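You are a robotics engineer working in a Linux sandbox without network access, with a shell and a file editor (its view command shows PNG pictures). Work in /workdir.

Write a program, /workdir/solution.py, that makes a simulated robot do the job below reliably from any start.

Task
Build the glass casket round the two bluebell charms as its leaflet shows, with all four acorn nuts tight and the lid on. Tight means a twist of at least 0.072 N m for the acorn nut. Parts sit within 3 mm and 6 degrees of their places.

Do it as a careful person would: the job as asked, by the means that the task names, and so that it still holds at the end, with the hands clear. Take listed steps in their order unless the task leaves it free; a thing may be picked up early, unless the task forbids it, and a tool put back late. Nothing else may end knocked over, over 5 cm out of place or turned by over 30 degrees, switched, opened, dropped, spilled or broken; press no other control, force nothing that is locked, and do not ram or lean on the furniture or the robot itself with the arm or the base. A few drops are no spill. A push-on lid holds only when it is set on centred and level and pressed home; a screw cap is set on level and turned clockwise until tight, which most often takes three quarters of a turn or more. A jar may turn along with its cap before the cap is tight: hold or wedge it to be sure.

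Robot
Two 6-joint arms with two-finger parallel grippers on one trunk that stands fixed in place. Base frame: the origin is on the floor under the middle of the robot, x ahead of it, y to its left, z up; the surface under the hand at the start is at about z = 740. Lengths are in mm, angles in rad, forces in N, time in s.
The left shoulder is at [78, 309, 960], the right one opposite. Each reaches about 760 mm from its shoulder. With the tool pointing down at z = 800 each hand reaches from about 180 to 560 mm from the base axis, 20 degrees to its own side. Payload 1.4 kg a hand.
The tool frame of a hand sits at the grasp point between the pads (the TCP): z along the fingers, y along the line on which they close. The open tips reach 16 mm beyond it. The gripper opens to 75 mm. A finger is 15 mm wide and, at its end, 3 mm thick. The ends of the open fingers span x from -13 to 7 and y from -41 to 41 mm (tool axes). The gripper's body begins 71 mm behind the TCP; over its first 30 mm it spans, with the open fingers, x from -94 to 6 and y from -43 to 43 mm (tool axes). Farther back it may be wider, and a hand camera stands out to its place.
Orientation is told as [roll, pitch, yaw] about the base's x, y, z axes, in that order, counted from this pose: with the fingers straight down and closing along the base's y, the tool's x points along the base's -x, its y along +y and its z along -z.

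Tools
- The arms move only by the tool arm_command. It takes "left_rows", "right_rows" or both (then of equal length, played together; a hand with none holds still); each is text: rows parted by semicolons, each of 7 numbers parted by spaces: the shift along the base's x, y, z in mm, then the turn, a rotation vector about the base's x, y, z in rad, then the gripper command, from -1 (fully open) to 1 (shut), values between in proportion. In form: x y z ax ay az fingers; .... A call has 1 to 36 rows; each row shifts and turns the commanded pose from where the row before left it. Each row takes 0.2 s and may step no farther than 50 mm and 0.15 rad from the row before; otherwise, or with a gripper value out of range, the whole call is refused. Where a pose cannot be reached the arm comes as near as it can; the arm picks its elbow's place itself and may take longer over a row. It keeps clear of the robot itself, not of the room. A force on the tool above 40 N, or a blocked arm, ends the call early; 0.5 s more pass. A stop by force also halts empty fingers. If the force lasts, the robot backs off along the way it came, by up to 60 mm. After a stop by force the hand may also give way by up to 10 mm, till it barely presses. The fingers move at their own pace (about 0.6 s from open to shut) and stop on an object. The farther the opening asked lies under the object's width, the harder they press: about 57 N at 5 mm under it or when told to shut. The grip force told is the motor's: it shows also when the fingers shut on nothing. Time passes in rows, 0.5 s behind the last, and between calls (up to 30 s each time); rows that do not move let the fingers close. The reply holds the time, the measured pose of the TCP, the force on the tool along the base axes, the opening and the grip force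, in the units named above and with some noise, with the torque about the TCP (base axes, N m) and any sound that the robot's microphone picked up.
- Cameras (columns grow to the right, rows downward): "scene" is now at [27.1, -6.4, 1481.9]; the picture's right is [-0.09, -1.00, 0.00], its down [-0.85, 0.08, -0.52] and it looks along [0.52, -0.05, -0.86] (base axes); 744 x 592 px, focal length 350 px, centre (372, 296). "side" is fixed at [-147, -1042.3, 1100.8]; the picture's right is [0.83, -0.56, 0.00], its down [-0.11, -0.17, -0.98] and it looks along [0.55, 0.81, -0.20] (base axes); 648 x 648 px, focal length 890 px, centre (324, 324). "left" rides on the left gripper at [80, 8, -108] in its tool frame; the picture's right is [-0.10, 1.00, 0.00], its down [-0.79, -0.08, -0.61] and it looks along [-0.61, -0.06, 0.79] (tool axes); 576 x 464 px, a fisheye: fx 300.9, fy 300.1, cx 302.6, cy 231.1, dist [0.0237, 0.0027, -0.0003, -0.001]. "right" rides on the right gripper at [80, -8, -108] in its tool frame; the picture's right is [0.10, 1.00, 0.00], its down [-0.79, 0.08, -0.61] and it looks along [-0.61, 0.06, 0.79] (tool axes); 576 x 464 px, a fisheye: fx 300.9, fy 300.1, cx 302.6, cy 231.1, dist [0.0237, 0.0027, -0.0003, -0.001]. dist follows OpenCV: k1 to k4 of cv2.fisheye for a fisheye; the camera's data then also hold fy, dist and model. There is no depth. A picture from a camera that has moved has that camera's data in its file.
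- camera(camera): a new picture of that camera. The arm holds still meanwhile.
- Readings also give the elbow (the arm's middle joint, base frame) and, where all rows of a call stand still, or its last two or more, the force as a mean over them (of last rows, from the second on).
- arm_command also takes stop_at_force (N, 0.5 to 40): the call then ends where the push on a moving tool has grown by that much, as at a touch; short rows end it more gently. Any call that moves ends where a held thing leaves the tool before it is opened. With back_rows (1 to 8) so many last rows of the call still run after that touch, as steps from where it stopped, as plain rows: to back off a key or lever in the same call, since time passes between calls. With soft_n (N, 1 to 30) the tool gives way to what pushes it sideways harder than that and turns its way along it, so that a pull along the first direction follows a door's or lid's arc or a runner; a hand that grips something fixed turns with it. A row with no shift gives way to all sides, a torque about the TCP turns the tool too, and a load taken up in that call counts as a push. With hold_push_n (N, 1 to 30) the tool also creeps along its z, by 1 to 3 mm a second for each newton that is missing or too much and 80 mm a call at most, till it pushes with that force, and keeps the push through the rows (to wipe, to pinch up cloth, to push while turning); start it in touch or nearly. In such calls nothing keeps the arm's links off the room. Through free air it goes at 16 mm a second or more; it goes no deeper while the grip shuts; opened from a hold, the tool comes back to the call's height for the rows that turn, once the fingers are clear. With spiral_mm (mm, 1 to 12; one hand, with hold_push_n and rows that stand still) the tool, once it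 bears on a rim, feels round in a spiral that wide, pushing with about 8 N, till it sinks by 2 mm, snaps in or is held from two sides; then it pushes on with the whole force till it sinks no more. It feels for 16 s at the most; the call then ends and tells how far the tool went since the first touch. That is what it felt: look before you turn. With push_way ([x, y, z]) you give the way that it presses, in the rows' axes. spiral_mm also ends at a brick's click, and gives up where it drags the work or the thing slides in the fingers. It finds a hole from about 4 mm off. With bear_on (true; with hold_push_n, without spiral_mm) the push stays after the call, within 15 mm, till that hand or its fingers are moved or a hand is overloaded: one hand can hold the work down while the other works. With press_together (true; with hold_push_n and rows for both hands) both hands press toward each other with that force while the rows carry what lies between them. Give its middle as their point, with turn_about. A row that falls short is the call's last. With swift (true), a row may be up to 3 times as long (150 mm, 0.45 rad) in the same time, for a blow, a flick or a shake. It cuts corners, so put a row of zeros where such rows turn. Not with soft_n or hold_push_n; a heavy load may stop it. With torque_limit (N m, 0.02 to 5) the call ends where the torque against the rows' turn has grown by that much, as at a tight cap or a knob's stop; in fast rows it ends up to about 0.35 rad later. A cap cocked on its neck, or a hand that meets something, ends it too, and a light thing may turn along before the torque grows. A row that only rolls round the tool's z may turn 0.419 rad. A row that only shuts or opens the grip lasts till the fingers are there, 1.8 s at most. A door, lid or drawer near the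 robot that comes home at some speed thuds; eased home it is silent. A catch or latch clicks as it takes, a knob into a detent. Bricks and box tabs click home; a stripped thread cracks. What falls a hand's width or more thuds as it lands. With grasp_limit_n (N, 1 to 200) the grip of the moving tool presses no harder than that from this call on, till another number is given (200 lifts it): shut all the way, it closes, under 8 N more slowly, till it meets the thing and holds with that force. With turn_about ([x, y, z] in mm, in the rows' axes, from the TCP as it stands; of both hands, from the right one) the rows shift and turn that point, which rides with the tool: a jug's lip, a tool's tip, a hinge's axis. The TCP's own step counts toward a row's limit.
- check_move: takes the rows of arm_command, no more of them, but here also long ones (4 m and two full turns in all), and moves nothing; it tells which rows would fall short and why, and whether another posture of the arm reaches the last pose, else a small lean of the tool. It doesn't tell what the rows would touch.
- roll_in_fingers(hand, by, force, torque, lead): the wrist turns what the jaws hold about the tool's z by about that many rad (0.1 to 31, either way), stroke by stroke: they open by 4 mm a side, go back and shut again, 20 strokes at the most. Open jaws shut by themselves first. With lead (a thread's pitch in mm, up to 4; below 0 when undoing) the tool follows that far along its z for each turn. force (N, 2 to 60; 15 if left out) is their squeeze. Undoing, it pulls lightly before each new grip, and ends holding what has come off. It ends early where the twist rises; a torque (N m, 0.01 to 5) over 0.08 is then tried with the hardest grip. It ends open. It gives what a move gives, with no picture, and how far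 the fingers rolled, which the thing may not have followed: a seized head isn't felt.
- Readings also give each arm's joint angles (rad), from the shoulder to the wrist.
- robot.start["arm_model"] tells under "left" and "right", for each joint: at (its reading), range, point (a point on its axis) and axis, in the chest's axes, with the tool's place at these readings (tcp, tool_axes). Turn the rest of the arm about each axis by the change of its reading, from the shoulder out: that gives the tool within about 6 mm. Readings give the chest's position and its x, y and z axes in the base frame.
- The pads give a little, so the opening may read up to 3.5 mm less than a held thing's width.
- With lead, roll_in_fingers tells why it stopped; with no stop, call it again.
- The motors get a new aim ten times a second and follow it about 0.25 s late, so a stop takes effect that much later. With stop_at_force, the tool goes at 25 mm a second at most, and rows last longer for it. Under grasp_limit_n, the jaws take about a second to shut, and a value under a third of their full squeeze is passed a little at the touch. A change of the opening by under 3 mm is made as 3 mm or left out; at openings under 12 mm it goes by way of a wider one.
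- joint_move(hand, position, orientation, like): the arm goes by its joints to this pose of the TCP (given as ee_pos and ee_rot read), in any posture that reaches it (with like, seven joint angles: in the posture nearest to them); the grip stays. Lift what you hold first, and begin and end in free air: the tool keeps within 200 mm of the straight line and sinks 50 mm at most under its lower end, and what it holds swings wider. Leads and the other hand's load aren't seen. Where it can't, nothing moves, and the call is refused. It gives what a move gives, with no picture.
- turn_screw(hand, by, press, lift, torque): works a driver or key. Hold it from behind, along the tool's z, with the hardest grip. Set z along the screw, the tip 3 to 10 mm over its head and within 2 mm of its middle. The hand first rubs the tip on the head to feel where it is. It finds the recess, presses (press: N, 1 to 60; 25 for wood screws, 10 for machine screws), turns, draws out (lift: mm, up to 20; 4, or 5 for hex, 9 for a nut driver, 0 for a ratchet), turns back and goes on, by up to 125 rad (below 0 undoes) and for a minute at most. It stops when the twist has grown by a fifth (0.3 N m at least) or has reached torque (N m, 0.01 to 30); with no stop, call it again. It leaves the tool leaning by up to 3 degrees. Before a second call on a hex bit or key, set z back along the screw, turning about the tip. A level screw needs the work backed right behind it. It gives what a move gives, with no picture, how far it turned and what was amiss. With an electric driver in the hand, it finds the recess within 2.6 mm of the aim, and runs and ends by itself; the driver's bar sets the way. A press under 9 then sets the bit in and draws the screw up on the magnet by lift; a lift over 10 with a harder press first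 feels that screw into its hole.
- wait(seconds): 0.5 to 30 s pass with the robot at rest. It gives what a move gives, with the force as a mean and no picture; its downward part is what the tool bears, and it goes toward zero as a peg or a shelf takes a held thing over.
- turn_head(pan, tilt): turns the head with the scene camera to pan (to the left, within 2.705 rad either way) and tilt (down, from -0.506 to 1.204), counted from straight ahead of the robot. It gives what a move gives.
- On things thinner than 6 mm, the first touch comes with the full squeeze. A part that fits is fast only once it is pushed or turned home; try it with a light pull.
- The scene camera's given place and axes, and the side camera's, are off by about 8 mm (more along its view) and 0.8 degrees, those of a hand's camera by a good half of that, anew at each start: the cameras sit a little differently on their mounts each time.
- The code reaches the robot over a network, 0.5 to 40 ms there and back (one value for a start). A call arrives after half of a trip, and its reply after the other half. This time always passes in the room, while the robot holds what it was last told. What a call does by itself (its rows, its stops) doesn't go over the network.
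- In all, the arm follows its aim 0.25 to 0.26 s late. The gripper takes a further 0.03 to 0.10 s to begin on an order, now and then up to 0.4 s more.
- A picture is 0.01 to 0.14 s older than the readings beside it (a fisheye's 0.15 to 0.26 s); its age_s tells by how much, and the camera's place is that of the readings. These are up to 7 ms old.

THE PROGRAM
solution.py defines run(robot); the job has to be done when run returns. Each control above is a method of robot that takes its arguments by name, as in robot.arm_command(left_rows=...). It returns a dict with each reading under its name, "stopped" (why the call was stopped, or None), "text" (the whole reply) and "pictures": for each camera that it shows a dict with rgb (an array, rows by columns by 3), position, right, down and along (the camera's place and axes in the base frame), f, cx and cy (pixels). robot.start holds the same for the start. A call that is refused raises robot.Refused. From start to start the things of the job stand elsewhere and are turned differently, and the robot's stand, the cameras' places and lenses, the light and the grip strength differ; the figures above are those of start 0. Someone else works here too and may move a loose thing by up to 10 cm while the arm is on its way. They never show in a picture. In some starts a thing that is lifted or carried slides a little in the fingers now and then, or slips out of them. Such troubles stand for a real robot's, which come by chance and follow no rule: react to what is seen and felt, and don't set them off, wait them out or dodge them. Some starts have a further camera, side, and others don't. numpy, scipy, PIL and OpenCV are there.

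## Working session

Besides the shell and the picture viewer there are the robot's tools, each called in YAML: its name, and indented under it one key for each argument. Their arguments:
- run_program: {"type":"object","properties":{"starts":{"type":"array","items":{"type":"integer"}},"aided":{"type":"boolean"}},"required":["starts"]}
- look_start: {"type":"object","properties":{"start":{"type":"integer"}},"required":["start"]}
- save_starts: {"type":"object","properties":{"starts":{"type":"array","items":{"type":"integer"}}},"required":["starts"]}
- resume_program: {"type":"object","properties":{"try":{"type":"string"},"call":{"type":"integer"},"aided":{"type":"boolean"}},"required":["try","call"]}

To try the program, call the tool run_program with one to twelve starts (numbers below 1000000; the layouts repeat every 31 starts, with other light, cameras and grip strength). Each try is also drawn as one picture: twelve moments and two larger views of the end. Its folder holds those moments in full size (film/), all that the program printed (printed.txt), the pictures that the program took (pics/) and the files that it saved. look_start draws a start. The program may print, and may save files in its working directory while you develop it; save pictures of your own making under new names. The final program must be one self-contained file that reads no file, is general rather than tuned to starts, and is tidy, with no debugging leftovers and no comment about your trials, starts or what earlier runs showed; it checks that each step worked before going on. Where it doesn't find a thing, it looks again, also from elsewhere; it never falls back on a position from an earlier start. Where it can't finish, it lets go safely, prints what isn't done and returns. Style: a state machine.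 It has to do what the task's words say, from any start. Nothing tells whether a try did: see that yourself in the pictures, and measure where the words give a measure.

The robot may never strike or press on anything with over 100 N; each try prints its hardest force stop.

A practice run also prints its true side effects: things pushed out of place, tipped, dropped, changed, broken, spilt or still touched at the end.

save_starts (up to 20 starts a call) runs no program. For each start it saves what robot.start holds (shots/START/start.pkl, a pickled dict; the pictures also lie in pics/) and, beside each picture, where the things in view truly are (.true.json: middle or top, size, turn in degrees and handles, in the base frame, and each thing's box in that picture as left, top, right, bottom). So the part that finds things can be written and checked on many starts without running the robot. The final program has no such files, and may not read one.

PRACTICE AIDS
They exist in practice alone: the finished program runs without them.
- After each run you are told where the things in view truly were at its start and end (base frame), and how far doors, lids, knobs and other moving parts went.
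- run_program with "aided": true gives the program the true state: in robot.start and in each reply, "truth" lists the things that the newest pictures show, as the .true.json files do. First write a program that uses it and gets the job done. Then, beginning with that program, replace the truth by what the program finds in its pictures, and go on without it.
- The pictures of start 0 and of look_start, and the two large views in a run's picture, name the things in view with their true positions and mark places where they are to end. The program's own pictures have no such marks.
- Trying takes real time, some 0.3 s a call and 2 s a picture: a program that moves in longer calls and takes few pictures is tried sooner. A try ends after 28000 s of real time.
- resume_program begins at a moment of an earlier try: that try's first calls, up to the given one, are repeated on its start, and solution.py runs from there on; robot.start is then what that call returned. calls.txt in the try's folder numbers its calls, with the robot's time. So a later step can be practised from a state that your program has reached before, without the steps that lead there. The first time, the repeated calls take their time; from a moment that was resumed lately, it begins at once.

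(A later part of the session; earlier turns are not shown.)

```bash
cd /workdir; cat src/d_arm.py
```

```text
# ---------------------------------------------------------------- one arm

# An arm's errors: joint zeros, give under gravity and play (shoulder turn, two wrist joints); the tool's seat; the arm's stand.
JOINTS, SEAT, STAND = slice(0, 13), slice(13, 19), slice(19, 25)
ERROR_UNITS = np.r_[[DEG] * 13, np.repeat([1, DEG, 1, DEG], 3)]
ERROR_SPREAD = ERROR_UNITS * np.r_[0.5, 0.3, 0.4, 2.5, 2, 2, 0.03, 0.06, 0.15, 0.25, 0.04, 0.05, 0.06,
                                   0.5, 0.5, 0.5, 0.15, 0.15, 0.15, 1.2, 1.2, 0.8, 0.2, 0.35, 0.05]
PLAY = 0.15 * DEG


def typical_errors(side):
    return ERROR_UNITS * np.r_[0, 0.4, 0.4, 0, 0, 0, 0.06, 0.04, 0.48, 0.34, -0.12, 0.05, 0.14,
                               -0.25, 0, -0.15, 0.18, -0.3, 0, 0, 0, 0.7, 0.2 * side, -0.78, 0]


def error_basis(side, q, slack):
    """Matrix that turns the error parameters into link angles minus motor angles."""
    torque = gravity_torques(side, q)
    basis = np.c_[np.eye(6), np.diag(torque - (0, 10, 4.8, 0, 0, 0))[:, 1:5], np.zeros((6, 3))]
    basis[0, 10] = slack
    basis[3, 11], basis[4, 12] = np.tanh(torque[3:5] / 0.04)
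    return basis


class Arm:
    """Moves a hand to true poses. `aim` is the commanded pose in the motors' own reckoning."""

    def __init__(self, rig, name):
        self.rig, self.name, self.side = rig, name, 1 if name == "left" else -1
        self.errors = typical_errors(self.side)
        # The readings give the right place in the middle of the arm's range, whatever the joints' zeros.
        self.middle = np.array([400.0, 300 * self.side, 950])
        _, points, axes = chain(self.side, inverse(self.side, hand_pose(self.middle, 0))[0])
        self.trim = np.cross(axes, points - self.middle).T
        self.mount = nominal_mount(self.side)
        self.q, self.slack, self.grip = None, 0.0, -1.0
        self.note(rig.robot.start)
        self.aim, self.aim_known = self.reading, False

    def note(self, reply):
        roll, pitch, yaw = reply[self.name + "_ee_rot"]
        self.reading = pose(rz(yaw) @ ry(pitch) @ rx(roll) @ DOWN, reply[self.name + "_ee_pos"])
        q = inverse(self.side, self.reading)[0]
        if self.q is not None:
            self.slack = np.clip(self.slack + (q[0] - self.q[0]) / PLAY, -1, 1)
        self.q, self.gap = q, reply[self.name + "_finger_gap"]
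        self.force = np.array(reply[self.name + "_force"])

    @property
    def stand(self):
        return shift(*(self.middle + self.trim @ self.errors[:6])) @ twist(self.errors[STAND]) @ shift(*-self.middle)

    def links(self, q, slack=0.0):
        return q + error_basis(self.side, q, slack) @ self.errors[JOINTS]

    def true(self, q, slack=0.0):
        return self.stand @ forward(self.side, self.links(q, slack)) @ twist(self.errors[SEAT])

    def solve(self, T):
        """The links' angles at a true pose, and the reach that is left."""
        return inverse(self.side, inv(self.stand) @ T)

    @property
    def pose(self):
        return self.true(self.q, self.slack)

    def motors(self, T):
        links = self.solve(T @ inv(twist(self.errors[SEAT])))[0]
        q = links - self.errors[:6]
        return q + links - self.links(q)

    def spare(self, T):
        """Reach to spare at a pose, in mm; it is negative, too, near the end of a joint's range."""
        links, reach = self.solve(T)
        q = links - self.errors[:6]
        room = min((q - JOINT_LOW).min(), (JOINT_HIGH - q).min()) - 0.06
        extension = norm(FOREARM) * np.cos(q[2] - np.arctan2(FOREARM[2], FOREARM[0]))
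        motor_reach = UPPER_ARM + norm(FOREARM) - np.sqrt(UPPER_ARM ** 2 + FOREARM @ FOREARM + 2 * UPPER_ARM * extension)
        return min(reach, motor_reach, 1000 * room)

    def azimuth(self, p):
        d = np.asarray(p)[:2] - shoulder(self.side)[:2]
        return np.arctan2(d[1], d[0])

    def distance(self, p):
        return norm(np.asarray(p)[:2] - shoulder(self.side)[:2])

    def rows(self, aims, hold):
        rows = []
        for aim in aims:
            rows.append(" ".join("%.5f" % v for v in (*between(self.aim, aim), self.grip)))
            self.aim = aim
        return rows + ["0 0 0 0 0 0 %.5f" % self.grip] * hold

    def send(self, aims, hold=2, **options):
        """Plays a row for each aim. Returns why the robot stopped early, or None."""
        rows = self.rows(aims, hold)
        for i in range(0, len(rows), 36):
            reply = self.rig.call("arm_command", **{self.name + "_rows": ";".join(rows[i:i + 36])}, **options)
            if reply["stopped"]:
                break
        if reply["stopped"]:
            self.lose_aim()
        return reply["stopped"]

    def lose_aim(self):
        self.aim, self.aim_known = self.reading, False

    def regain_aim(self):
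        """In free air, sets the commanded pose to a known one."""
        if self.aim_known:
            return
        R = self.reading[:3, :3] @ DOWN
        angles = [np.arctan2(R[2, 1], R[2, 2]), -np.arcsin(R[2, 0]), np.arctan2(R[1, 0], R[0, 0])]
        aim = self.reading
        try:
            self.rig.call("joint_move", hand=self.name, position=aim[:3, 3].tolist(),
                          orientation=[float(a) for a in angles], like=np.insert(self.q, 2, 0).tolist())
            self.aim, self.aim_known = aim, True
        except self.rig.robot.Refused:
            self.lose_aim()

    def swing(self, goals, pace=36.0, hold=2):
        """Goes through the poses by the joints."""
        aims, q0 = [], inverse(self.side, self.aim)[0]
        for goal in goals:
            q1 = self.motors(goal)
            way = [forward(self.side, q0 + (q1 - q0) * u) for u in np.linspace(0, 1, 7)]
            steps = np.array([between(a, b) for a, b in zip(way, way[1:])]) * 6
            length = max(norm(steps[:, :3], axis=1).max(), norm(steps[:, 3:], axis=1).max() * 290)
            aims += [forward(self.side, q0 + (q1 - q0) * u) for u in eased(length, pace)]
            q0 = q1
        stopped = self.send(aims, hold)
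        lag = between(self.aim, self.reading)
        if norm(lag[:3]) > 11 or norm(lag[3:]) > 2.5 * DEG:
            self.lose_aim()
        return stopped

    def glide(self, goal, pace=12.0, hold=2, start=None, **options):
        """Moves the aim along a straight line by as much as lies between `start` (the hand) and the goal."""
        start = self.pose if start is None else start
        step = between(start, goal)
        first, aims = forward(self.side, self.motors(start)), []
        for u in eased(max(norm(step[:3]), norm(step[3:]) * 200), pace):
            there = forward(self.side, self.motors(moved(start, step * u)))
            aims.append(pose(there[:3, :3] @ first[:3, :3].T @ self.aim[:3, :3],
                             self.aim[:3, 3] + there[:3, 3] - first[:3, 3]))
        return self.send(aims, hold, **options)

    def nudge(self, move, **options):
        return self.glide(shift(*move) @ self.pose, **options)

    def rise(self, height, pace=10.0):
        """Lifts the hand straight up, as far as the arm reaches."""
        goal = shift(z=height) @ self.pose
        while goal[2, 3] > self.pose[2, 3] + 8 and self.spare(goal) < min(0, self.spare(self.pose)):
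            goal = shift(z=-3) @ goal
        for _ in range(3):
            if goal[2, 3] - self.pose[2, 3] < 3:
                break
            self.glide(shift(z=max(self.push, -5) + 5) @ goal, pace, hold=1)

    def settle(self, goal, within=(1.0, 1.0, 2.0), turn=0.6 * DEG, tries=6, axes=np.eye(3)):
        """Corrects the hand's place until it is within the bounds along the given axes."""
        for _ in range(tries):
            now = self.pose
            miss = (goal[:3, 3] - now[:3, 3]) @ axes
            if (abs(miss) < within).all() and norm(log(goal[:3, :3] @ now[:3, :3].T)) < turn:
                return True
            miss *= abs(miss) > 0.5 * np.array(within)
            if self.glide(pose(goal[:3, :3], now[:3, 3] + axes @ miss), hold=1):
                break
        return False

    def open_to(self, gap):
        self.grip = float(np.clip(1 - gap / 37.5, -1, 1))
        self.send([], hold=2)

    @property
    def push(self):
        """How far the aim lies below the hand: some mm in free air, and about 1 more for each newton."""
        return self.reading[2, 3] - self.aim[2, 3]

    def relax(self, push=0.0):
        if self.aim_known and self.push > push + 1:
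            self.send([shift(z=self.push - push) @ self.aim], hold=0)

    def shut(self, force):
        self.grip = 1.0
        self.send([], hold=2, grasp_limit_n=force)
        return self.gap

    def look(self):
        view = View(self.rig.robot.camera(camera=self.name)["pictures"][self.name])
        view.arm, view.q, view.slack, view.gap = self, self.q, self.slack, self.gap
        view.pose = self.pose @ self.mount
        for solid in gripper_solids(self.gap):
            view.hide(apply(inv(self.mount), solid))
        if self.gap > 70:
            self.open_view = copy.copy(view)
        return view

    def find_mount(self, views):
        """Finds the camera's true seat from the open fingers in its pictures."""
        shape, nominal = open_gripper_shape(self.side), nominal_mount(self.side)
        spread, bare = (6, 6, 6, 0.01, 0.01, 0.01), [View(view.picture) for view in views]
        for view in bare:
            view.pose = nominal
        guesses = [shift(*nominal[:3, 2] * z) for z in range(-15, 16, 3)]
        seat = best(refine([view], shape, guess, spread, prior=np.eye(4))
                    for view in bare[:3] for guess in slide(view, shape, guesses, 20)[:3])
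        seat = refine(bare, shape, seat.pose, spread, 3, np.eye(4))
        self.mount = inv(seat.pose) @ nominal
        return seat.score


def eased(length, pace):
    """Fractions of a way, in steps no longer than `pace`, with a gentle start and end."""
    count = int(np.ceil(length / pace + 1e-9))
    if count < 3:
        return np.arange(1, count + 1) / count
    steps = np.r_[0.4, np.ones(count), 0.6, 0.25]
    return np.cumsum(steps) / steps.sum()


# ---------------------------------------------------------------- both arms and their calibration

class Rig:
    """The robot. Sightings of parts that rest on the table tell how far its arms are from their readings."""

    def __init__(self, robot):
        self.robot, self.scene = robot, Scene()
        self.arms = [Hand(self, "left"), Hand(self, "right")]
        self.left, self.right = self.arms
        self.anchors, self.levels, self.sightings, self.calibrated = [], [], [], False
        self.covariance = np.diag(np.tile(ERROR_SPREAD, 2) ** 2)

    def call(self, control, **arguments):
        self.reply = getattr(self.robot, control)(**arguments)
        for arm in self.arms:
            arm.note(self.reply)
        return self.reply

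    def other(self, arm):
        return self.arms[arm is self.left]

    def _misfit(self, arm, q, slack, seen, anchor):
        """Where a part was seen relative to its anchor, and how that changes with the parameters."""
        n = len(ERROR_SPREAD)
        tool, (_, points, axes) = arm.true(q, slack), chain(arm.side, arm.links(q, slack))
        T, W = tool @ arm.mount @ seen, flat(*self.anchors[anchor])
        p = T[:3, 3]
        J, i, k = np.zeros((6, 2 * n + 4 * len(self.anchors))), n * self.arms.index(arm), 2 * n + 4 * anchor
        own = J[:, i:i + n]
        axes = axes @ arm.stand[:3, :3].T
        own[:, JOINTS] = np.c_[np.cross(axes, p - apply(arm.stand, points)), axes].T @ error_basis(arm.side, q, slack)
        own[:3, :6] += arm.trim
        for part, frame, pivot in ((SEAT, tool[:3, :3], tool[:3, 3]), (STAND, np.eye(3), arm.middle)):
            own[:, part] = np.block([[frame, np.cross(frame.T, p - pivot).T], [0 * frame, frame]])
        J[0, k] = J[1, k + 1] = J[2, k + 2] = J[5, k + 3] = -1
        return between(W, T), J

    def learn(self, view, fit, level, anchor=None):
        """Takes in a sighting of a part lying at that level. Returns its anchor: a new one if it has moved."""
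        noise = np.linalg.inv(fit.information + np.diag([0.1] * 3 + [1e3] * 3))
        noise = 3 * noise + np.diag([0.45] * 3 + [0.07 * DEG] * 3) ** 2
        sighting = (view.arm, view.q, view.slack, inv(view.pose) @ fit.pose)
        if anchor is not None:
            miss, J = self._misfit(*sighting, anchor)
            if miss @ np.linalg.solve(J @ self.covariance @ J.T + noise, miss) > 90:
                anchor = None
        if anchor is None:
            anchor = len(self.anchors)
            self.anchors.append(np.array([*fit.pose[:2, 3], level, heading(fit.pose)]))
            self.levels.append(level)
        self.sightings.append((*sighting, anchor, np.linalg.inv(noise)))
        self._solve()
        view.pose = view.arm.true(view.q, view.slack) @ view.arm.mount
        fit.pose = view.pose @ sighting[3]
        return anchor

    def _solve(self):
        n = len(ERROR_SPREAD)
        prior = np.r_[np.tile(ERROR_SPREAD, 2), np.tile([300, 300, 0.5, 3], len(self.anchors))] ** -2.0
        for k in range(12):
            distrust = 0.5 if k < 5 and not self.calibrated else 1
            H, g = np.diag(prior), np.zeros(len(prior))
            g[:2 * n] = prior[:2 * n] * np.concatenate([arm.errors - typical_errors(arm.side) for arm in self.arms])
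            g[2 * n + 2::4] = prior[2 * n + 2::4] * (np.array(self.anchors)[:, 2] - self.levels)
            for *sighting, weight in self.sightings:
                miss, J = self._misfit(*sighting)
                used = np.flatnonzero(J.any(0))
                JW = J[:, used].T @ weight / (1 + miss @ weight @ miss / 12) ** distrust
                H[np.ix_(used, used)] += JW @ J[:, used]
                g[used] += JW @ miss
            self.covariance = np.linalg.inv(H)
            step = -self.covariance @ g
            for arm, change in zip(self.arms, step[:2 * n].reshape(2, n)):
                arm.errors += change
            for anchor, change in zip(self.anchors, step[2 * n:].reshape(-1, 4)):
                anchor += change
            if -step @ g < 0.3 and distrust == 1:
                break
```

```bash
cd /workdir; cat src/e_scene.py src/g_handling.py
```

```text
# ---------------------------------------------------------------- what is on the table

def centred(x, y, low, high):
    return (-x, -y, low), (x, y, high)


def patch(x, y, z, pitch=12.0):
    return [(a, b, z) for a in np.linspace(-x, x, int(2 * x / pitch) + 2) for b in np.linspace(-y, y, int(2 * y / pitch) + 2)]


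def frame(x, y, z, pitch=10.0):
    return [p for p in patch(x, y, z, pitch) if abs(p[0]) == x or abs(p[1]) == y]


def pane_shape(half):
    shape = Shape()
    add_pane(shape, half)
    return shape


SHAPES = {"base": base_shape(), "rim": rim_shape(), "lid": lid_shape(), "cushion": cushion_shape(),
          "disc": disc_shape(), "bail": add_bail(Shape()), "charm": add_bail(disc_shape()),
          "nut": nut_shape(), "walled base": base_shape((0, 1, 2, 10, 11)), "rack": rack_shape((0, 0, 0, 0)),
          "nut board": Convex(np.array(frame(135, 35, 0) + frame(135, 35, BOARD))),
          "long pane": pane_shape(54), "short pane": pane_shape(34)}
SOLIDS = {
    "base": [centred(65, 45, 0, FLOOR)] + [((x - 6, y - 6, 0), (x + 6, y + 6, POST_TOP)) for x, y in STUDS]
    + [((x - 2, y - 2, 0), (x + 2, y + 2, STUD_TOP)) for x, y in STUDS],
    "rim": [((-64, y - 6.5, 0), (64, y + 6.5, RIM_THICK)) for y in (-37.5, 37.5)]
    + [((x - 6.5, -44, 0), (x + 6.5, 44, RIM_THICK)) for x in (-57.5, 57.5)],
    "lid": [centred(56, 36, 0, 10), centred(7, 7, 0, 26)],
    "cushion": [centred(49, 29, 0, 12)],
    "charm": [centred(16.5, 7, 0, 8), centred(7, 16.5, 0, 8), centred(13, 13, 0, 11), ((0, -5, 2), (35, 5, 7))],
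    "nut": [centred(6, 6, 0, 14), centred(3, 3, 0, 18)],
    "rack": [centred(65, 95, 0, BOARD)] + [((-29, y - 8, 0), (29, y + 8, 20)) for y in (-72, -24, 24, 72)],
    "long pane": [centred(54, 1.5, 0, PANE_HEIGHT)],
    "short pane": [centred(34, 1.5, 0, PANE_HEIGHT)],
    "rim board": [centred(70, 50, 0, BOARD)] + [((x - 4, -46, 0), (x + 4, 46, RIM_REST)) for x in (-36, 36)],
    "nut board": [centred(135, 35, 0, BOARD)],
    "bead board": [centred(85, 75, 0, BOARD), centred(62, 62, 0, 30), ((-70, -330, 0), (70, -110, 70)), ((-90, -520, 0), (90, -330, 140))],
    "leaflet": [((z * LEAFLET_LEAN - 3, -214, 0), (200, 214, z + 20)) for z in range(0, 260, 20)],
    "wall": [((15, -900, 0), (300, 900, 900))],
    "slab": [((-200, -445, 810), (155, 445, 890))],
    "guard": [((-200, -460, 795), (172, 460, 900))],
}


class Thing:
    def __init__(self, kind, T):
        self.anchor, self.groove, self.parts, self.views = None, None, {}, []
        self.seated, self.misses, self.failures = False, 0, []
        self.become(kind, T)

    def become(self, kind, T):
        self.kind, self.pose, self.solids, self.studied = kind, T, np.array(SOLIDS[kind], float), False

    @property
    def shape(self):
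        if not self.parts:
            return SHAPES[self.kind]
        walled = any(part.kind == "rim" for part in self.parts)
        shape = Shape().join(SHAPES["walled base" if walled else self.kind], np.eye(4))
        for part, seat in self.parts.items():
            shape.join(part.shape, seat, edges=part.kind == "rim" and part.seated or self.kind == "rack")
        return shape

    def put(self, T):
        """Sets the pose of the thing and of the parts that it carries."""
        self.pose = T
        for part, seat in self.parts.items():
            part.pose = T @ seat

    @property
    def middle(self):
        return apply(self.pose, self.solids[0].mean(0))

    def corners(self):
        return apply(self.pose, box_corners(self.solids[:, 0].min(0), self.solids[:, 1].max(0)))

    def bodies(self, first=0):
        return [apply(self.pose, box_corners(low, high)) for low, high in self.solids[first:]]

    @property
    def place(self):
        return self.pose[:3, 3]

    def distance(self, points):
        """How far each point is outside the thing."""
        local = apply(inv(self.pose), points)[:, None]
        outside = np.maximum(self.solids[:, 0] - local, local - self.solids[:, 1])
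        return (norm(np.maximum(outside, 0), axis=2) + np.minimum(outside.max(2), 0)).min(1)

    def skin(self, pitch=9.0):
        """Points all over the thing's boxes, in its own frame."""
        grids = [itertools.product(*(np.linspace(a, b, int((b - a) / pitch) + 2) for a, b in zip(low, high)))
                 for low, high in self.solids]
        return np.array([point for grid in grids for point in grid])


class Scene:
    def __init__(self):
        self.things, self.outline = [], None

    def add(self, kind, T):
        self.things.append(Thing(kind, T))
        return self.things[-1]

    def all(self, *kinds):
        return [thing for thing in self.things if thing.kind in kinds]

    def one(self, kind):
        return self.all(kind)[0]

    def inside(self, points):
        """How far points are from the table's edge, inward."""
        return np.array([cv2.pointPolygonTest(self.outline, (float(p[0]), float(p[1])), True) for p in points])

    def free_around(self, points, ignore=()):
        """For points on the table, the distance to the nearest thing or edge."""
        points = np.c_[points[:, :2], np.full(len(points), TABLE + 4)]
        return np.min([self.inside(points)] + [thing.distance(points) for thing in self.things if thing not in ignore], axis=0)

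    def clearance(self, points, ignore=(), table=True):
        """The least distance of the points from the things and the table."""
        least = min(points[:, 2].min() - TABLE, 40) if table else 40
        for thing in self.things:
            if thing in ignore:
                continue
            corners = thing.corners()
            near = points[((points > corners.min(0) - least) & (points < corners.max(0) + least)).all(1)]
            if len(near):
                least = min(least, thing.distance(near).min())
            if least <= 0:
                break
        return least


# ---------------------------------------------------------------- moving among the things

SPARE = 18.0


class Hand(Arm):
    """An arm that knows the scene and what it holds."""

    def __init__(self, rig, name):
        super().__init__(rig, name)
        self.scene, self.held, self.hold, self.least_gap = rig.scene, None, None, 0.0
        self.parked = self.busy = False

    def send(self, aims, hold=2, **options):
        stopped = super().send(aims, hold, **options)
        if self.held is not None:
            self.held.put(self.pose @ self.hold)
            thing, slipped = self.held, "left the tool" in (stopped or "")
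            if slipped:
                super().send([], hold=4)
            if self.gap < self.least_gap:
                self.held = None
                thing.put(flat(*thing.place[:2], TABLE, heading(thing.pose)))
                raise Lost(thing, "slipped out of the fingers")
            if slipped:
                raise Lost(thing, "has shifted in the fingers")
        return stopped

    def points(self, gap=None):
        points = hand_points(self.gap if gap is None else gap)
        return points if self.held is None else np.vstack([points, apply(self.hold, self.held.skin())])

    def room(self, T, gap=None, ignore=(), table=True):
        return self.scene.clearance(placed(self.side, T, self.points(gap)), (*ignore, self.held), table)

    def way_room(self, poses):
        """The least clearance on the way that `swing` takes through the poses."""
        points, least = self.points(), 40
        joints = [inverse(self.side, T)[0] for T in poses]
        for q0, q1 in zip(joints, joints[1:]):
            for u in np.linspace(0, 1, int(abs(q1 - q0).max() / 0.04) + 3):
                T = forward(self.side, q0 + (q1 - q0) * u)
                least = min(least, self.scene.clearance(placed(self.side, T, points), [self.held]))
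                if least < 0:
                    return least
        return least

    def within_reach(self, T, spare=SPARE):
        """The pose, drawn toward the shoulder as far as it has to be."""
        inward = -np.r_[unit(T[:2, 3] - shoulder(self.side)[:2]), 0]
        for _ in range(40):
            q, reach = self.solve(T)
            if min(reach, 1000 * (JOINT_HIGH[3] - 0.06 - q[3] + self.errors[3])) > spare:
                break
            T = shift(*3 * inward) @ T
        return T

    def raised(self, T, level, inward):
        rise = max(level - apply(T, self.points())[:, 2].min(), 0)
        back = unit(shoulder(self.side)[:2] - T[:2, 3]) * np.clip(self.distance(T[:3, 3]) - 280, 0, inward)
        return self.within_reach(shift(*back, rise) @ T) if rise or inward else T

    def travel(self, goal):
        """Goes to a pose, over the things where the direct way is not clear."""
        other = self.rig.other(self)
        if not other.parked and not other.busy:
            other.park()
        self.parked = False
        self._route(goal)

    def way_to(self, goal):
        start = self.pose
        if norm(between(start, goal)[:3]) < 60 and self.way_room([start, goal]) >= min(20, self.room(start), self.room(goal)) - 1.5:
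            return [goal]
        ways = []
        for level, inward in [(level, 0) for level in range(750, 961, 30)] + [(870, 80), (930, 80), (900, 160)]:
            aloft = [self.raised(T, level, inward) for T in (start, goal)]
            lack = max(20 - self.way_room(aloft), *(min(20, self.room(T)) - 1.5 - self.way_room([T, high])
                                                    for T, high in zip((start, goal), aloft)))
            ways.append((lack, aloft + [goal]))
            if lack <= 0:
                break
        return min(ways[::-1], key=lambda way: way[0])[1]

    def _route(self, goal):
        way = self.way_to(goal)
        if not self.aim_known and self.room(self.pose) < 12 and len(way) > 1:
            self.glide(way[0], pace=20, hold=0)
        if self.room(self.pose) >= 12:
            self.regain_aim()
        stopped = self.swing([T for T in way if T is goal or norm(between(self.pose, T)) > 3], pace=36 if self.held is None else 24)
        if stopped:
            raise Trouble("the %s arm was stopped: %s" % (self.name, stopped))

    def park(self):
        self._route(hand_pose((200, 500 * self.side, 1000), 0.95 * self.side))
        self.parked = True

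    def viewpoint(self, target, turn=0.0, tilt=0.0, lean=0.0, distance=90.0, aside=(15, 0)):
        """A clear pose within reach, near the one asked for, from which the camera sees the target."""
        for more_tilt, more_distance in sorted(itertools.product(np.arange(0, 0.9, 0.1), range(0, 160, 15)),
                                               key=lambda more: more[0] * 150 + more[1]):
            for less_turn in (1, 0.7, 0.4, 0):
                T = hand_pose((0, 0, 0), self.azimuth(target) + turn * less_turn, tilt + more_tilt, lean)
                T[:3, 3] = target - T[:3, :3] @ (*aside, distance + more_distance)
                if self.spare(T) > SPARE and self.distance(T[:3, 3]) > 170 and self.room(T) > 20:
                    return T
        raise Trouble("the %s hand finds no place to look from" % self.name)

    def overlook(self, target, turn):
        """A clear pose from which the camera looks down on a small thing, steeply and from near by. With its cost."""
        choices = []
        for pitch, roll, ahead, distance in itertools.product(
                np.arange(-0.3, 1.1, 0.1), np.sign(turn) * np.arange(0.4, 2, 0.3), (-30, 0, 40, 80), (55, 75, 100, 140, 190)):
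            R = rz(self.azimuth(target)) @ ry(-pitch) @ rz(roll) @ DOWN
            T = pose(R, target - R @ (ahead, 0, distance))
            line = target - apply(T, self.mount[:3, 3])
            slope = np.arccos(-unit(line)[2])
            cost = norm(line) + 150 * abs(slope - 0.45) + 20 * abs(roll - turn) + 30 * abs(pitch) + 0.2 * abs(ahead)
            choices.append((cost + 100 * (ahead < 0 and distance < 140), T))
        return next(((cost, T) for cost, T in sorted(choices, key=lambda choice: choice[0])
                     if self.spare(T) > SPARE and self.distance(T[:3, 3]) > 150 and self.room(T, 75) > 20), (np.inf, None))


# ---------------------------------------------------------------- ways to hold the parts

TIP_CORNERS = np.array([(6.7, 0, 16.8), (-4.2, 0, 16.2)])
TILTS = np.arange(-35, 46, 5) * DEG
QUARTERS = np.arange(4) * np.pi / 2
HALVES = QUARTERS[::2]
COVERS = ("rim", "lid")


class Grip:
    """The tool's pose on a thing, with the width between the pads and the opening to come in with.

    The fingertips go no lower than `floor`; at 0, they feel for what the thing lies on.
    """

    def __init__(self, point, yaw, tilt, depth, floor, width, opening, force, cost=0.0, lean=0.0):
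        T = hand_pose((0, 0, 0), yaw, tilt, lean)
        T[:3, 3] = point - T[:3, :3] @ (1, 0, 16.5 - depth)
        T[2, 3] += max(floor - apply(T, TIP_CORNERS)[:, 2].min(), 0)
        self.pose, self.tilt, self.width, self.opening, self.force, self.cost = T, tilt, width, opening, force, cost
        self.feels = apply(T, TIP_CORNERS)[:, 2].min() < 0.01 and floor == 0


def grips(thing):
    if thing.kind == "base":
        return [Grip((x, y, 47), yaw, tilt, 12, 0, 12, 34, 60, abs(tilt) * 10)
                for x, y in STUDS for yaw in QUARTERS for tilt in TILTS]
    if thing.kind == "cushion":
        return [Grip((0, 0, 6), yaw, tilt, 4, 2, 58, 75, 35, abs(tilt - 0.1) * 10) for yaw in HALVES for tilt in TILTS]
    if thing.kind == "charm":
        across = [Grip((0, 0, 3), yaw + turn, tilt, 4.5, 0, 34, 46, 25, abs(tilt) * 10 + abs(turn) * 2)
                  for yaw in HALVES for turn in np.arange(-45, 46, 15) * DEG for tilt in TILTS]
        # From the disc's far side to the tip of the bail.
        along = [Grip(rz(turn) @ (15 * np.cos(turn) - 6, -15 * np.sin(turn), 3), yaw + turn + np.pi / 2, tilt, 4.5, 0, 34, 66, 25,
                      abs(tilt) * 10 + 8 + abs(turn) * 15) for yaw in HALVES for turn in np.arange(-15, 16, 5) * DEG for tilt in TILTS]
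        return across + along
    if thing.kind == "lid":
        return [Grip((0, 0, 21), yaw, tilt, 7, 12, 14, 34, 40, abs(tilt) * 10 + 6 * abs(np.cos(yaw)))
                for yaw in np.arange(12) * np.pi / 6 for tilt in TILTS]
    if thing.kind == "rim":
        bars = [(x, y, 0) for x in (-15, 0, 15) for y in (37.5, -37.5)]
        bars += [(x, y, np.pi / 2) for x in (57.5, -57.5) for y in (-15, 0, 15)]
        floor = -4 if thing.place[2] > TABLE + 8 else 0
        return [Grip((x, y, 2), along + yaw, tilt, 5, floor, 13, 24, 60, abs(tilt) * 8 + np.hypot(x, y) / 15 - 2.5)
                for x, y, along in bars for yaw in HALVES for tilt in TILTS]
    if thing.kind == "nut":
        return upright_nut_grips(TILTS) if stands(thing) else LYING_NUT_GRIPS
    return [Grip((0, 0, PANE_HEIGHT - 7), yaw, tilt, 8, 0, 3, 20, 50, abs(tilt) * 10) for yaw in HALVES for tilt in TILTS]


def seating_grips(thing):
    """The grips from which the camera sees well enough how a part goes to its seat."""
    choices = [grip for grip in grips(thing) if thing.kind != "charm" or abs(grip.tilt) < 21 * DEG and grip.opening < 50]
    for grip in choices if thing.kind in COVERS else ():
        grip.cost += max(grip.tilt / DEG - 20, 0)
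    return choices


def rail_grips(lean=0.0):
    """Grips on the rack's rails. One that leans must be light, or it would tip the rack."""
    return [Grip((0, (k - 1.5) * PANE_PITCH, 15), yaw, tilt, 4, 10, 15.8, 30, 8 if lean else 40, abs(tilt) * 10, lean)
            for k in range(4) for yaw in HALVES for tilt in TILTS]


def rake_grips():
    """Grips near the end of one of the rim's bars, with the fingers pointing along it."""
    ends = [(-39.5 * s, y, (1 - s) * np.pi / 2) for s in (1, -1) for y in (37.5, -37.5)]
    ends += [(x, -19 * s, s * np.pi / 2) for s in (1, -1) for x in (57.5, -57.5)]
    return [Grip((x, y, 2.7), yaw, tilt, 0, -1.5, 13, 24, 60) for x, y, yaw in ends for tilt in np.arange(35, 56, 4) * DEG]


def upright_nut_grips(tilts):
    return [Grip((0, 0, 4), yaw, tilt, 5.5, 0, 12.8, 26, 30, abs(tilt) * 10)
            for yaw in np.arange(24) * np.pi / 12 for tilt in tilts]


def lying_nut_grip(yaw, skew, tilt, aside=0.0):
    """A grip across a lying nut. `pointing` tells how far the fingers lean toward its flat end."""
    width = 12.8 * np.cos(skew) + 16 * abs(np.sin(skew))
    grip = Grip(rz(yaw + skew) @ (aside, 0, 6.4), yaw + skew, tilt, 7, 0, 12.8, width + 14, 30, abs(tilt) * 4 + abs(skew) * 15 + abs(aside))
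    grip.pointing = -tilt * np.cos(yaw) * (skew == aside == 0)
    if skew == aside == 0:
        grip.pose[0, 3] -= apply(grip.pose, TIP_CORNERS)[:, 0].min() + NUT_MIDDLE - 0.6 if grip.pointing > 0.2 else 2
    grip.pose = inv(lying((0, 0), 0, 0)) @ grip.pose
    return grip


LYING_NUT_GRIPS = [lying_nut_grip(*way) for way in itertools.product(HALVES, np.arange(-80, 81, 20) * DEG, TILTS)]
LYING_NUT_GRIPS += [lying_nut_grip(*way) for way in itertools.product(HALVES, np.arange(-80, 91, 10) * DEG, TILTS[1::3], (-3, 3))]
UPRIGHTING_GRIPS = [grip for grip in LYING_NUT_GRIPS if grip.pointing > 0.4]


class Plan:
    def __init__(self, arm, grip, target, cost):
        self.arm, self.grip, self.target, self.cost = arm, grip, target, cost


def reach_cost(arm, T, lift=15):
    """How near the arm is to the end of its reach at a pose, and that much above it."""
    spare = arm.spare(T)
    if spare >= 8:
        spare = min(spare, arm.spare(shift(z=lift) @ T))
    return np.inf if spare < 8 or arm.distance(T[:3, 3]) < 130 else max(45 - spare, 0) ** 2 / 150


def seating_cost(arm, T):
    return 2 * reach_cost(arm, T, 60)


def failure_cost(arm, grip, thing):
    return 6 * sum(other is arm and norm(between(failed.pose, grip.pose)[3:]) < 0.22 for other, failed in thing.failures)


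def room_cost(arm, T, gap, thing, ignore=()):
    """How tight it is for the hand to come down to a pose."""
    points = placed(arm.side, T, hand_points(gap))
    if thing.kind in ("charm", "nut"):
        points[:, 2] = np.maximum(points[:, 2], points[:, 2].min() + 5)
    ignore = [thing, *thing.parts, *ignore]
    room = min(arm.scene.clearance(points + (0, 0, z), ignore, table=False) for z in (0, 12, 30))
    room = min(room, apply(T, BULK_POINTS)[:, 2].min() - TABLE - 5)
    return np.inf if room < 0.5 else max(7 - room, 0) ** 2 / 4


def pick_cost(rig, thing, ignore=(), choices=None):
    """How hard it is to pick a thing up, at best."""
    picks = [(grip.cost + reach_cost(arm, thing.pose @ grip.pose), arm, grip) for arm in rig.arms for grip in choices or grips(thing)]
    least = np.inf
    for cost, arm, grip in sorted(picks, key=lambda pick: pick[0]):
        if cost < least:
            least = min(least, cost + room_cost(arm, thing.pose @ grip.pose, grip.opening, thing, ignore))
    return least


def plan(rig, thing, targets, choices=None, arms=None, end_cost=reach_cost):
    """The best arm and grip to bring a thing to one of the targets (pose, cost), or None."""
    chosen, least, picks = None, np.inf, []
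    for arm, grip in itertools.product(arms or rig.arms, grips(thing) if choices is None else choices):
        picks.append((grip.cost + failure_cost(arm, grip, thing) + reach_cost(arm, thing.pose @ grip.pose), arm, grip))
    for cost, arm, grip in sorted(picks, key=lambda pick: pick[0]):
        if cost >= least:
            break
        cost += room_cost(arm, thing.pose @ grip.pose, grip.opening, thing)
        if cost >= least:
            continue
        ends = [(cost + extra + end_cost(arm, target @ grip.pose), target)
                for target, extra in (targets(grip) if callable(targets) else targets) if cost + extra < least]
        for total, target in sorted(ends, key=lambda end: end[0])[:60]:
            if total >= least:
                break
            total += room_cost(arm, target @ grip.pose, grip.width + 6, thing)
            if total < least:
                chosen, least = Plan(arm, grip, target, total), total
    return chosen


def endings(rig, thing, targets, choices, count=30):
    """The best ways to hold a thing at the targets: (cost, arm, grip)."""
    ways = sorted(((grip.cost + extra + seating_cost(arm, target @ grip.pose), arm, grip, target)
                   for arm, grip, (target, extra) in itertools.product(rig.arms, choices, targets)), key=lambda way: way[0])
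    found = []
    for cost, arm, grip, target in ways:
        if cost == np.inf or len(found) == count:
            break
        cost += room_cost(arm, target @ grip.pose, grip.width + 6, thing)
        if cost < np.inf:
            found.append((cost, arm, grip))
    return found


def onward_cost(ways, T):
    return min((cost + reach_cost(arm, T @ grip.pose) for cost, arm, grip in ways), default=np.inf)


# ---------------------------------------------------------------- picking up and setting down

def above(arm, T, height):
    return arm.within_reach(shift(z=height) @ T, 8)


def grasp(arm, thing, grip):
    """Comes down on a thing from just above, and shuts the hand on it."""
    goal, touches = thing.pose @ grip.pose, grip.feels and (thing.kind == "nut" or slant(thing.pose) < 3 * DEG)
    if arm.glide(shift(z=4) @ goal, hold=1):
        raise Trouble("the hand met something over the " + thing.kind)
    if touches:
        arm.settle(shift(z=2.5) @ goal, (1.2, 1.2, 2.5), 1.0 * DEG, 4)
        high = press_down(arm, goal, 0, beyond=6)
        say('   touch', high, dif(goal, arm.pose))
        if high > {"nut": 6.5, "charm": 5}.get(thing.kind, 3.5):
            raise Trouble("the fingers came down on the " + thing.kind)
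    else:
        arm.settle(goal, (1.5, 1.5, 1.0), 1.0 * DEG, 5)
        arm.relax()
    gap = arm.shut(grip.force)
    if not max(grip.width - 5, 1) < gap < grip.opening - 6:
        release(arm, grip.opening)
        raise Lost(thing, "was missed by the fingers")
    hold = inv(arm.pose) @ shift(z=(arm.pose[2, 3] - goal[2, 3]) * touches) @ thing.pose
    hold[1, 3] -= apply(hold, grip.pose[:3, 3])[1]
    arm.held, arm.hold, arm.least_gap, thing.anchor = thing, hold, 0.55 * gap, None


def release(arm, opening, rise=45):
    arm.held = None
    arm.open_to(opening)
    arm.rise(rise, 15)


def press_down(arm, goal, press=3.0, beyond=8.0, follow=True):
    """Lowers the hand until it bears on something or is beyond the goal. Tells how far above the goal it ends."""
    if arm.pose[2, 3] - goal[2, 3] > 9:
        arm.glide(shift(z=4) @ goal, pace=6, hold=1)
    heights = [np.inf, arm.pose[2, 3]]
    for _ in range(14 + int(press / 2)):
        move = (goal[:3, 3] - arm.pose[:3, 3]) * (follow and arm.push < 4)
        stopped = arm.nudge((*np.clip(move[:2], -0.7, 0.7), -2.5), hold=1)
        heights.append(arm.pose[2, 3])
        bears = arm.push > 7.5 + press and heights[-3] - heights[-1] < 1.6
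        if stopped or bears or heights[-1] < goal[2, 3] - beyond:
            break
    return heights[-1] - goal[2, 3]


def wiggle(arm, radius):
    """Works the hand round in a small spiral and back to its middle, keeping its push."""
    u = np.arange(1, 25) / 24
    size, angle = radius * np.minimum(np.sqrt(u / 0.7), (1 - u) / 0.3), 8 * np.pi * u
    arm.send([moved(arm.aim, np.array([r * np.cos(a), r * np.sin(a), 0, 0, 0, r / 300 * np.sin(2.3 * a)]))
              for r, a in zip(size, angle)], hold=1)
```

```bash
cd /workdir; cat src/h_worker.py
```

```text
# ---------------------------------------------------------------- fetching and seating parts

RADIUS = {"charm": 36, "nut": 22}


class Worker(Surveyor):
    """Handles single parts, looking before each grasp and each fit."""

    site = attempt = None

    def confirm(self, view, thing):
        """Corrects a part's pose by a look from just above it. Tells how far off it was."""
        before, carrier = thing.pose, self.carrier(thing)
        if carrier is not None:
            if not sight(self, view, carrier) and not sight(self, view, carrier, within=110):
                raise Lost(carrier)
            spread = (2, 0.3, 0.05, 0.01, 0.002, 0.005) if thing.kind in PANES else (1, 1, 0.3, 0.01, 0.01, 0.02)
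            fit = refine([view.brass(400) if thing.kind == "charm" else view], thing.shape, thing.pose, spread, 4, axes=thing.pose[:3, :3])
            say('   confirm', thing.kind, fit.score, dif(thing.pose, fit.pose))
            thing.pose, found = fit.pose, fit.score > 0.18
        elif thing.kind == "nut":
            found = self.confirm_nut(view, thing)
        elif thing.kind == "charm":
            view = view.lit(thing.place)
            starts = slide(view, thing.shape, [thing.pose], span_of(view, thing.middle, 6))
            fit = best(refine([view], thing.shape, T, (3, 3, 1, 0.002, 0.002, 0.03), 4, thing.pose) for T in starts)
            say('   confirm charm', fit.score, fit.pose is not None and dif(thing.pose, fit.pose))
            found = fit.score > 0.18
            thing.pose = fit.pose if found else thing.pose
        elif rests(thing.kind, thing.pose):
            found = sight(self, view, thing, 25)
        else:
            fit = search(view, thing.shape, thing.pose, 25)
            found = fit.score > 0.25
            thing.put(fit.pose if found else thing.pose)
        if not found:
            raise Lost(thing)
        return norm(thing.place - before[:3, 3])

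    def confirm_nut(self, view, nut):
        match, move = outline_match(view.brass(), nut.pose, span_of(view, nut.middle, 6))
        line = view.ray(view.pixel(nut.middle) + move) @ view.pose[:3, :3].T
        miss = np.cross(line, np.cross(view.pose[:3, 3] - nut.middle, line))
        say('   confirm nut', match, miss)
        if match < 0.35:
            return False
        nut.views = nut.views + [view]
        fit = fit_nut(self.scene, nut.views, nut.middle, 7, stands(nut))
        say('   refit nut', fit.score, dif(nut.pose, fit.pose))
        if fit.pose[:3, 2] @ nut.pose[:3, 2] < 0.9:
            nut.pose = fit.pose
            raise Trouble("a nut lies otherwise than it seemed to")
        nut.pose = shift(*miss[:2]) @ nut.pose
        return True

    def take_hold(self, thing, plan):
        arm, grip = plan.arm, plan.grip
        say('take', thing.kind, arm.name, 'tilt', round(grip.tilt / DEG), 'cost', plan.cost, show(thing.pose), '->', show(plan.target))
        arm.grip, self.attempt = 1 - grip.opening / 37.5, (thing, plan)
        for _ in range(3):
            arm.travel(above(arm, thing.pose @ grip.pose, {"nut": 28, "charm": 28, "rack": 60}.get(thing.kind, 42)))
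            if self.confirm(arm.look(), thing) < 8:
                break
        if arm.spare(thing.pose @ grip.pose) < 3:
            raise Trouble("the %s is out of reach" % thing.kind)
        grasp(arm, thing, grip)
        arm.plan, arm.origin = plan, thing.pose
        return arm

    def fetch(self, thing, plan):
        """Picks a part up the way that the plan says, and lifts it clear."""
        arm, carrier = self.take_hold(thing, plan), self.carrier(thing)
        if carrier is not None:
            seat, carrier.anchor = carrier.parts.pop(thing), None
            if carrier.kind == "rack":
                thing.groove = seat
        if thing.kind == "charm" or stands(thing):
            self.measure_hold(arm)
        arm.rise(30)
        return arm

    def measure_hold(self, arm):
        """Looks where a charm or nut has come to sit between the pads, while its height is still known."""
        arm.send([], hold=1)
        thing, view = arm.held, arm.look()
        T = arm.pose @ arm.hold
        fit = refine([view.brass(400) if thing.kind == "charm" else view], thing.shape, T, (2, 0.3, 0.1, 0.005, 0.005, 0.04), 6,
                     axes=rz(heading(arm.pose @ pose(DOWN))))
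        say('   gripped', thing.kind, fit.score, fit.count, dif(arm.hold, inv(arm.pose) @ fit.pose))
        if fit.score > 0.2:
            arm.hold = inv(arm.pose) @ fit.pose

    def check_hold(self, arm, view, loose=1.0):
        """Corrects the pose of the held part, which may have slid down or swung between the pads."""
        thing, T = arm.held, arm.pose @ arm.hold
        if thing.kind in (*PANES, "nut"):
            return
        spread, axes = np.array((3, 1, 3, 0.03, 0.05, 0.02)) * loose, arm.pose[:3, :3]
        if thing.kind == "charm":
            view, spread, axes = view.brass(400), (0.3, 0.2, 0.5, 0.005, 0.02, 0.01), rz(heading(arm.pose @ pose(DOWN)))
        elif facing(view, T) < 0.35:
            spread = spread / 5
        fit, pads = refine([view], thing.shape, T, spread, 6, axes=axes), arm.pose @ shift(1, 0, 13)
        starts = [shift(z=-drop) @ pads @ pose(ry(swing)) @ inv(pads) @ T
                  for drop in np.arange(0, 9, 1.5) for swing in np.arange(-24, 25, 3) * DEG]
        starts = [start for start in starts if facing(view, start) > 0.05]
        rivals = [refine([view], thing.shape, start, spread, 6, axes=axes) for start in slide(view, thing.shape, starts, 1)[:8]]
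        rival = best(rival for rival in rivals if facing(view, rival.pose) > 0.04)
        say('   hold', thing.kind, fit.score, fit.count, dif(arm.hold, inv(arm.pose) @ fit.pose), rival.score, rival.count, rival.pose is not None and dif(fit.pose, rival.pose))
        if rival.score > fit.score + 0.07 and rival.score * rival.count > 1.1 * fit.score * fit.count:
            fit = rival
        if fit.score > 0.2 and (fit is rival or thing.kind != "charm"):
            arm.hold = inv(arm.pose) @ fit.pose

    def set_down(self, arm, target):
        """Sets the held part on the table or its board."""
        thing = arm.held
        arm.travel(above(arm, target @ inv(arm.hold), 25))
        if thing.kind not in SMALL:
            self.check_hold(arm, arm.look(), 1 + (thing.kind == "rim"))
            if arm.spare(target @ inv(arm.hold)) < 5 or arm.room(target @ inv(arm.hold), table=False) < -3:
                arm.hold = inv(arm.plan.grip.pose)
            arm.settle(above(arm, target @ inv(arm.hold), 10), (1.5, 1.5, 4), 1.5 * DEG, 3)
        press_down(arm, target @ inv(arm.hold), 0)
        say('   down', dif(target, arm.pose @ arm.hold))
        release(arm, arm.plan.grip.opening)
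        if thing.kind != "nut" or stands(thing):
            thing.put(flat(*thing.place[:2], target[2, 3] if thing.kind == "rim" else TABLE, heading(thing.pose)))
        thing.studied = False

    def look_again(self, arm, thing):
        """Finds a large part that the hand has just let go of."""
        arm.send([], hold=1)
        view = arm.look()
        if not sight(self, view, thing, 25) and not sight(self, view, thing, within=60, turn=0.5):
            raise Lost(thing)

    def shift_to(self, thing, chosen):
        if chosen is None:
            raise Trouble("no way to move the " + thing.kind)
        self.set_down(self.fetch(thing, chosen), chosen.target)

    def peek(self, arm, hover):
        """Finds the casket from beside a pose in which the held part would hide it."""
        aside = [arm.within_reach(shift(*side * unit(hover[:2, 1]), rise) @ hover) for rise in (15, 45) for side in (90, -90)]
        for T in sorted(aside, key=lambda T: 1000 * (arm.spare(T) < 8 or arm.room(T) < 12) + 10 * T[2, 3] + arm.distance(T[:3, 3]))[:2]:
            arm.travel(T)
            view = arm.look()
            self.check_hold(arm, view)
            if sight(self, view, self.base, 12, 0.25) or sight(self, view, self.base, within=110, turn=0.8):
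                return
        raise Lost(self.base)

    def line_up(self, arm, seat, height, within, holder=None):
        """Brings the held part to that height over its seat in the casket, by looks. Gives the hand's pose at the seat."""
        holder, hides = holder or self.base, arm.held.kind in COVERS
        hover = max(height + 16, STUD_TOP + 6 - seat[2, 3])

        def goal(z):
            return shift(z=z) @ holder.pose @ seat @ inv(arm.hold)

        if hides:
            self.peek(arm, goal(hover))
        arm.travel(above(arm, goal(0), hover))
        for k in range(6):
            view = arm.look()
            self.check_hold(arm, view)
            if not sight(self, view, holder, 5 if k or hides else 12, 0.25) and not hides:
                raise Lost(holder)
            miss = between(arm.pose @ arm.hold, goal(height) @ arm.hold)
            say('   miss', miss[:3], miss[3:] / DEG)
            if k and norm(miss[:2]) < within * (0.9 + 0.1 * k) and abs(miss[5]) < within / 60 and abs(miss[2]) < 2.5:
                break
            if arm.spare(goal(0)) < 2:
                raise Trouble("the %s cannot be seated as it is held" % arm.held.kind)
            if k == 0:
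                if hover > height + 16:
                    arm.settle(goal(hover - 10), (1, 1, 3), 0.8 * DEG, 4)
                arm.glide(goal(height + 1), pace=6, hold=1)
            arm.settle(goal(height), (0.6 * within, 0.6 * within, 1.5), within / 90, 8)
            arm.send([], hold=1)
        holder.anchor = None
        return goal(0)

    def insert(self, arm, seat, entry, within, press=3.0, holder=None):
        """Slides the held part to its seat. `entry` is how far above it the part begins to go in."""
        for attempt in range(3):
            goal = self.line_up(arm, seat, entry + 3 + 3 * attempt, within, holder)
            inside = shift(z=entry - 3) @ goal
            short = press_down(arm, inside, 1, beyond=1)
            say('   entry', short, dif(inside, arm.pose))
            for radius in (3.5, 5.0):
                if short > 0.5:
                    wiggle(arm, radius)
                    short = press_down(arm, inside, 2, beyond=1, follow=False)
                    say('   wiggle', short, dif(inside, arm.pose))
            if short <= 0.5:
                short = press_down(arm, goal, press)
                say('   end', short, dif(goal, arm.pose))
                if short < max(2, entry / 4):
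                    return arm.relax(9)
            arm.rise(entry + 14 + goal[2, 3] - arm.pose[2, 3], 6)
        raise Trouble("the %s does not go to its seat" % arm.held.kind)

    def inspect(self, arm, thing):
        """From above a part in the casket, and then from the side, looks how it sits. Gives its pose in the casket."""
        arm.send([], hold=1)
        views, roll = [], wrap(heading(arm.pose @ pose(DOWN)) - arm.azimuth(thing.place))
        for turn in (None, roll - 1.3 * np.sign(roll), roll / 2, -roll / 2):
            if turn is not None:
                arm.travel(arm.viewpoint(thing.middle, turn, distance=70))
            view = arm.look()
            if sight(self, view, self.base, 12, 0.25) or sight(self, view, self.base, within=60):
                views.append(view)
            if len(views) == 2:
                break
        if not views:
            raise Lost(self.base)
        for view in views:
            register(view, self.base)
        if thing.kind in PANES:
            spread, starts = (1, 1, 3, 0.02, 0.02, 0.005), [shift(z=z) @ thing.pose for z in range(0, 46, 3)]
        else:
            views = [view.lit(thing.place) for view in views]
            spread, starts = (3, 3, 2, 0.05, 0.05, 0.08), [thing.pose] + slide(views[0], thing.shape, [thing.pose], 16, True)
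        fits = [refine(views, thing.shape, T, spread, 6) for T in starts]
        fit = best(fits) if best(fits).score > fits[0].score + 0.03 else fits[0]
        say('   inspect', thing.kind, fit.score, fit.count, dif(self.base.parts[thing], inv(self.base.pose) @ fit.pose))
        if fit.score < 0.18:
            del self.base.parts[thing]
            raise Lost(thing)
        return inv(self.base.pose) @ fit.pose

    def put_back(self, arm):
        """Returns the held part to where it can lie."""
        thing = arm.held
        if thing.kind in PANES:
            rack = self.scene.one("rack")
            self.insert(arm, thing.groove, 12, 0.9, 1, rack)
            release(arm, 14)
            rack.parts[thing] = thing.groove
        elif thing.kind == "rack":
            release(arm, arm.plan.grip.opening, 60)
        elif thing is self.base or thing.kind == "rim" and rests("rim", arm.origin):
            self.set_down(arm, arm.origin)
        else:
            poses = [T for T, _ in self.resting_poses(thing) if reach_cost(arm, T @ inv(arm.hold)) < 5 and arm.room(T @ inv(arm.hold), table=False) > 5]
            if not poses:
                raise Trouble("no place to put the %s down" % thing.kind)
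            self.set_down(arm, poses[0])

    def spots(self, thing, count=24, arms=None, yaw=0.0):
        """Poses at free places on the table that lie well for the arms, with what speaks against each."""
        casket = self.site or self.base
        free = np.minimum(self.scene.free_around(GRID, [thing]), casket.distance(np.c_[GRID, np.full(len(GRID), TABLE + 4)]) - 25)
        if thing.kind in SMALL:
            free -= RADIUS[thing.kind]
        else:
            outline = apply(flat(0, 0, 0, yaw), frame(*thing.solids[:, 1, :2].max(0), 0, 16))[:, :2]
            cells = (GRID[:, None] + outline - GRID[0]) / GRID_PITCH
            chart = free.reshape(-1, int(np.ptp(GRID[:, 1]) / GRID_PITCH) + 1)
            free = np.minimum(free, map_coordinates(chart, cells.T, order=1).min(0) - 4)
        near = np.min([norm(GRID - shoulder(arm.side)[:2], axis=1) for arm in arms or self.arms], axis=0)
        far = np.max([norm(GRID - shoulder(arm.side)[:2], axis=1) for arm in self.arms], axis=0)
        cost = (np.maximum(near - 380, 0) + np.maximum(260 - near, 0)) / 25 + np.maximum(far - 400, 0) / 150
        cost += np.maximum(20 - free, 0) / 5
        cost[free < 0] = np.inf
        found = []
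        for _ in range(count):
            i = cost.argmin()
            if cost[i] < np.inf:
                found.append((flat(*GRID[i], TABLE, yaw), cost[i]))
                cost[norm(GRID - GRID[i], axis=1) < 30] = np.inf
        return found

    def resting_poses(self, thing, ways=None, arms=None):
        """Other poses on the table, with their costs; with `ways`, those from which one of these leads on."""
        yaws = np.arange(12) * np.pi / 6
        if thing.kind not in SMALL:
            poses = [(T @ pose(rz(turn)), cost) for yaw in yaws[:6] + heading(self.scene.one("rim board").pose)
                     for T, cost in self.spots(thing, 16, arms, yaw) for turn in HALVES]
        elif thing.kind == "nut" and not stands(thing):
            poses = [(lying(T[:2, 3], yaw, TABLE), cost) for T, cost in self.spots(thing, arms=arms) for yaw in yaws]
        else:
            poses = [(T @ pose(rz(yaw)), cost) for T, cost in self.spots(thing, arms=arms) for yaw in yaws]
        poses = [(T, cost + (0 if ways is None else onward_cost(ways, T)) + 10 * (norm(T[:3, 3] - thing.place) < 25)) for T, cost in poses]
        return sorted((entry for entry in poses if entry[1] < np.inf), key=lambda entry: entry[1])

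    def put_aside(self, thing):
        if thing.kind in SMALL and not thing.studied:
            self.study(thing)
        self.shift_to(thing, plan(self, thing, self.resting_poses(thing)))

    def plan_for(self, thing, seats):
        """A plan that takes a part to one of its seats in the casket, if need be after laying it down elsewhere."""
        targets = [(self.base.pose @ seat, 0) for seat in seats]
        for k in range(4):
            if thing.kind in SMALL and not thing.studied and self.carrier(thing) is None:
                self.study(thing)
            choices = seating_grips(thing)
            chosen = plan(self, thing, targets, choices, end_cost=seating_cost)
            if chosen is not None and (chosen.cost < 20 + 10 * k or self.carrier(thing) is not None):
                return chosen
            staging = plan(self, thing, self.resting_poses(thing, endings(self, thing, targets, choices)))
            if staging is not None:
                self.shift_to(thing, staging)
            elif chosen is not None:
                return chosen
            else:
                self.free(thing)
        raise Trouble("no way to bring the %s to its seat" % thing.kind)
```

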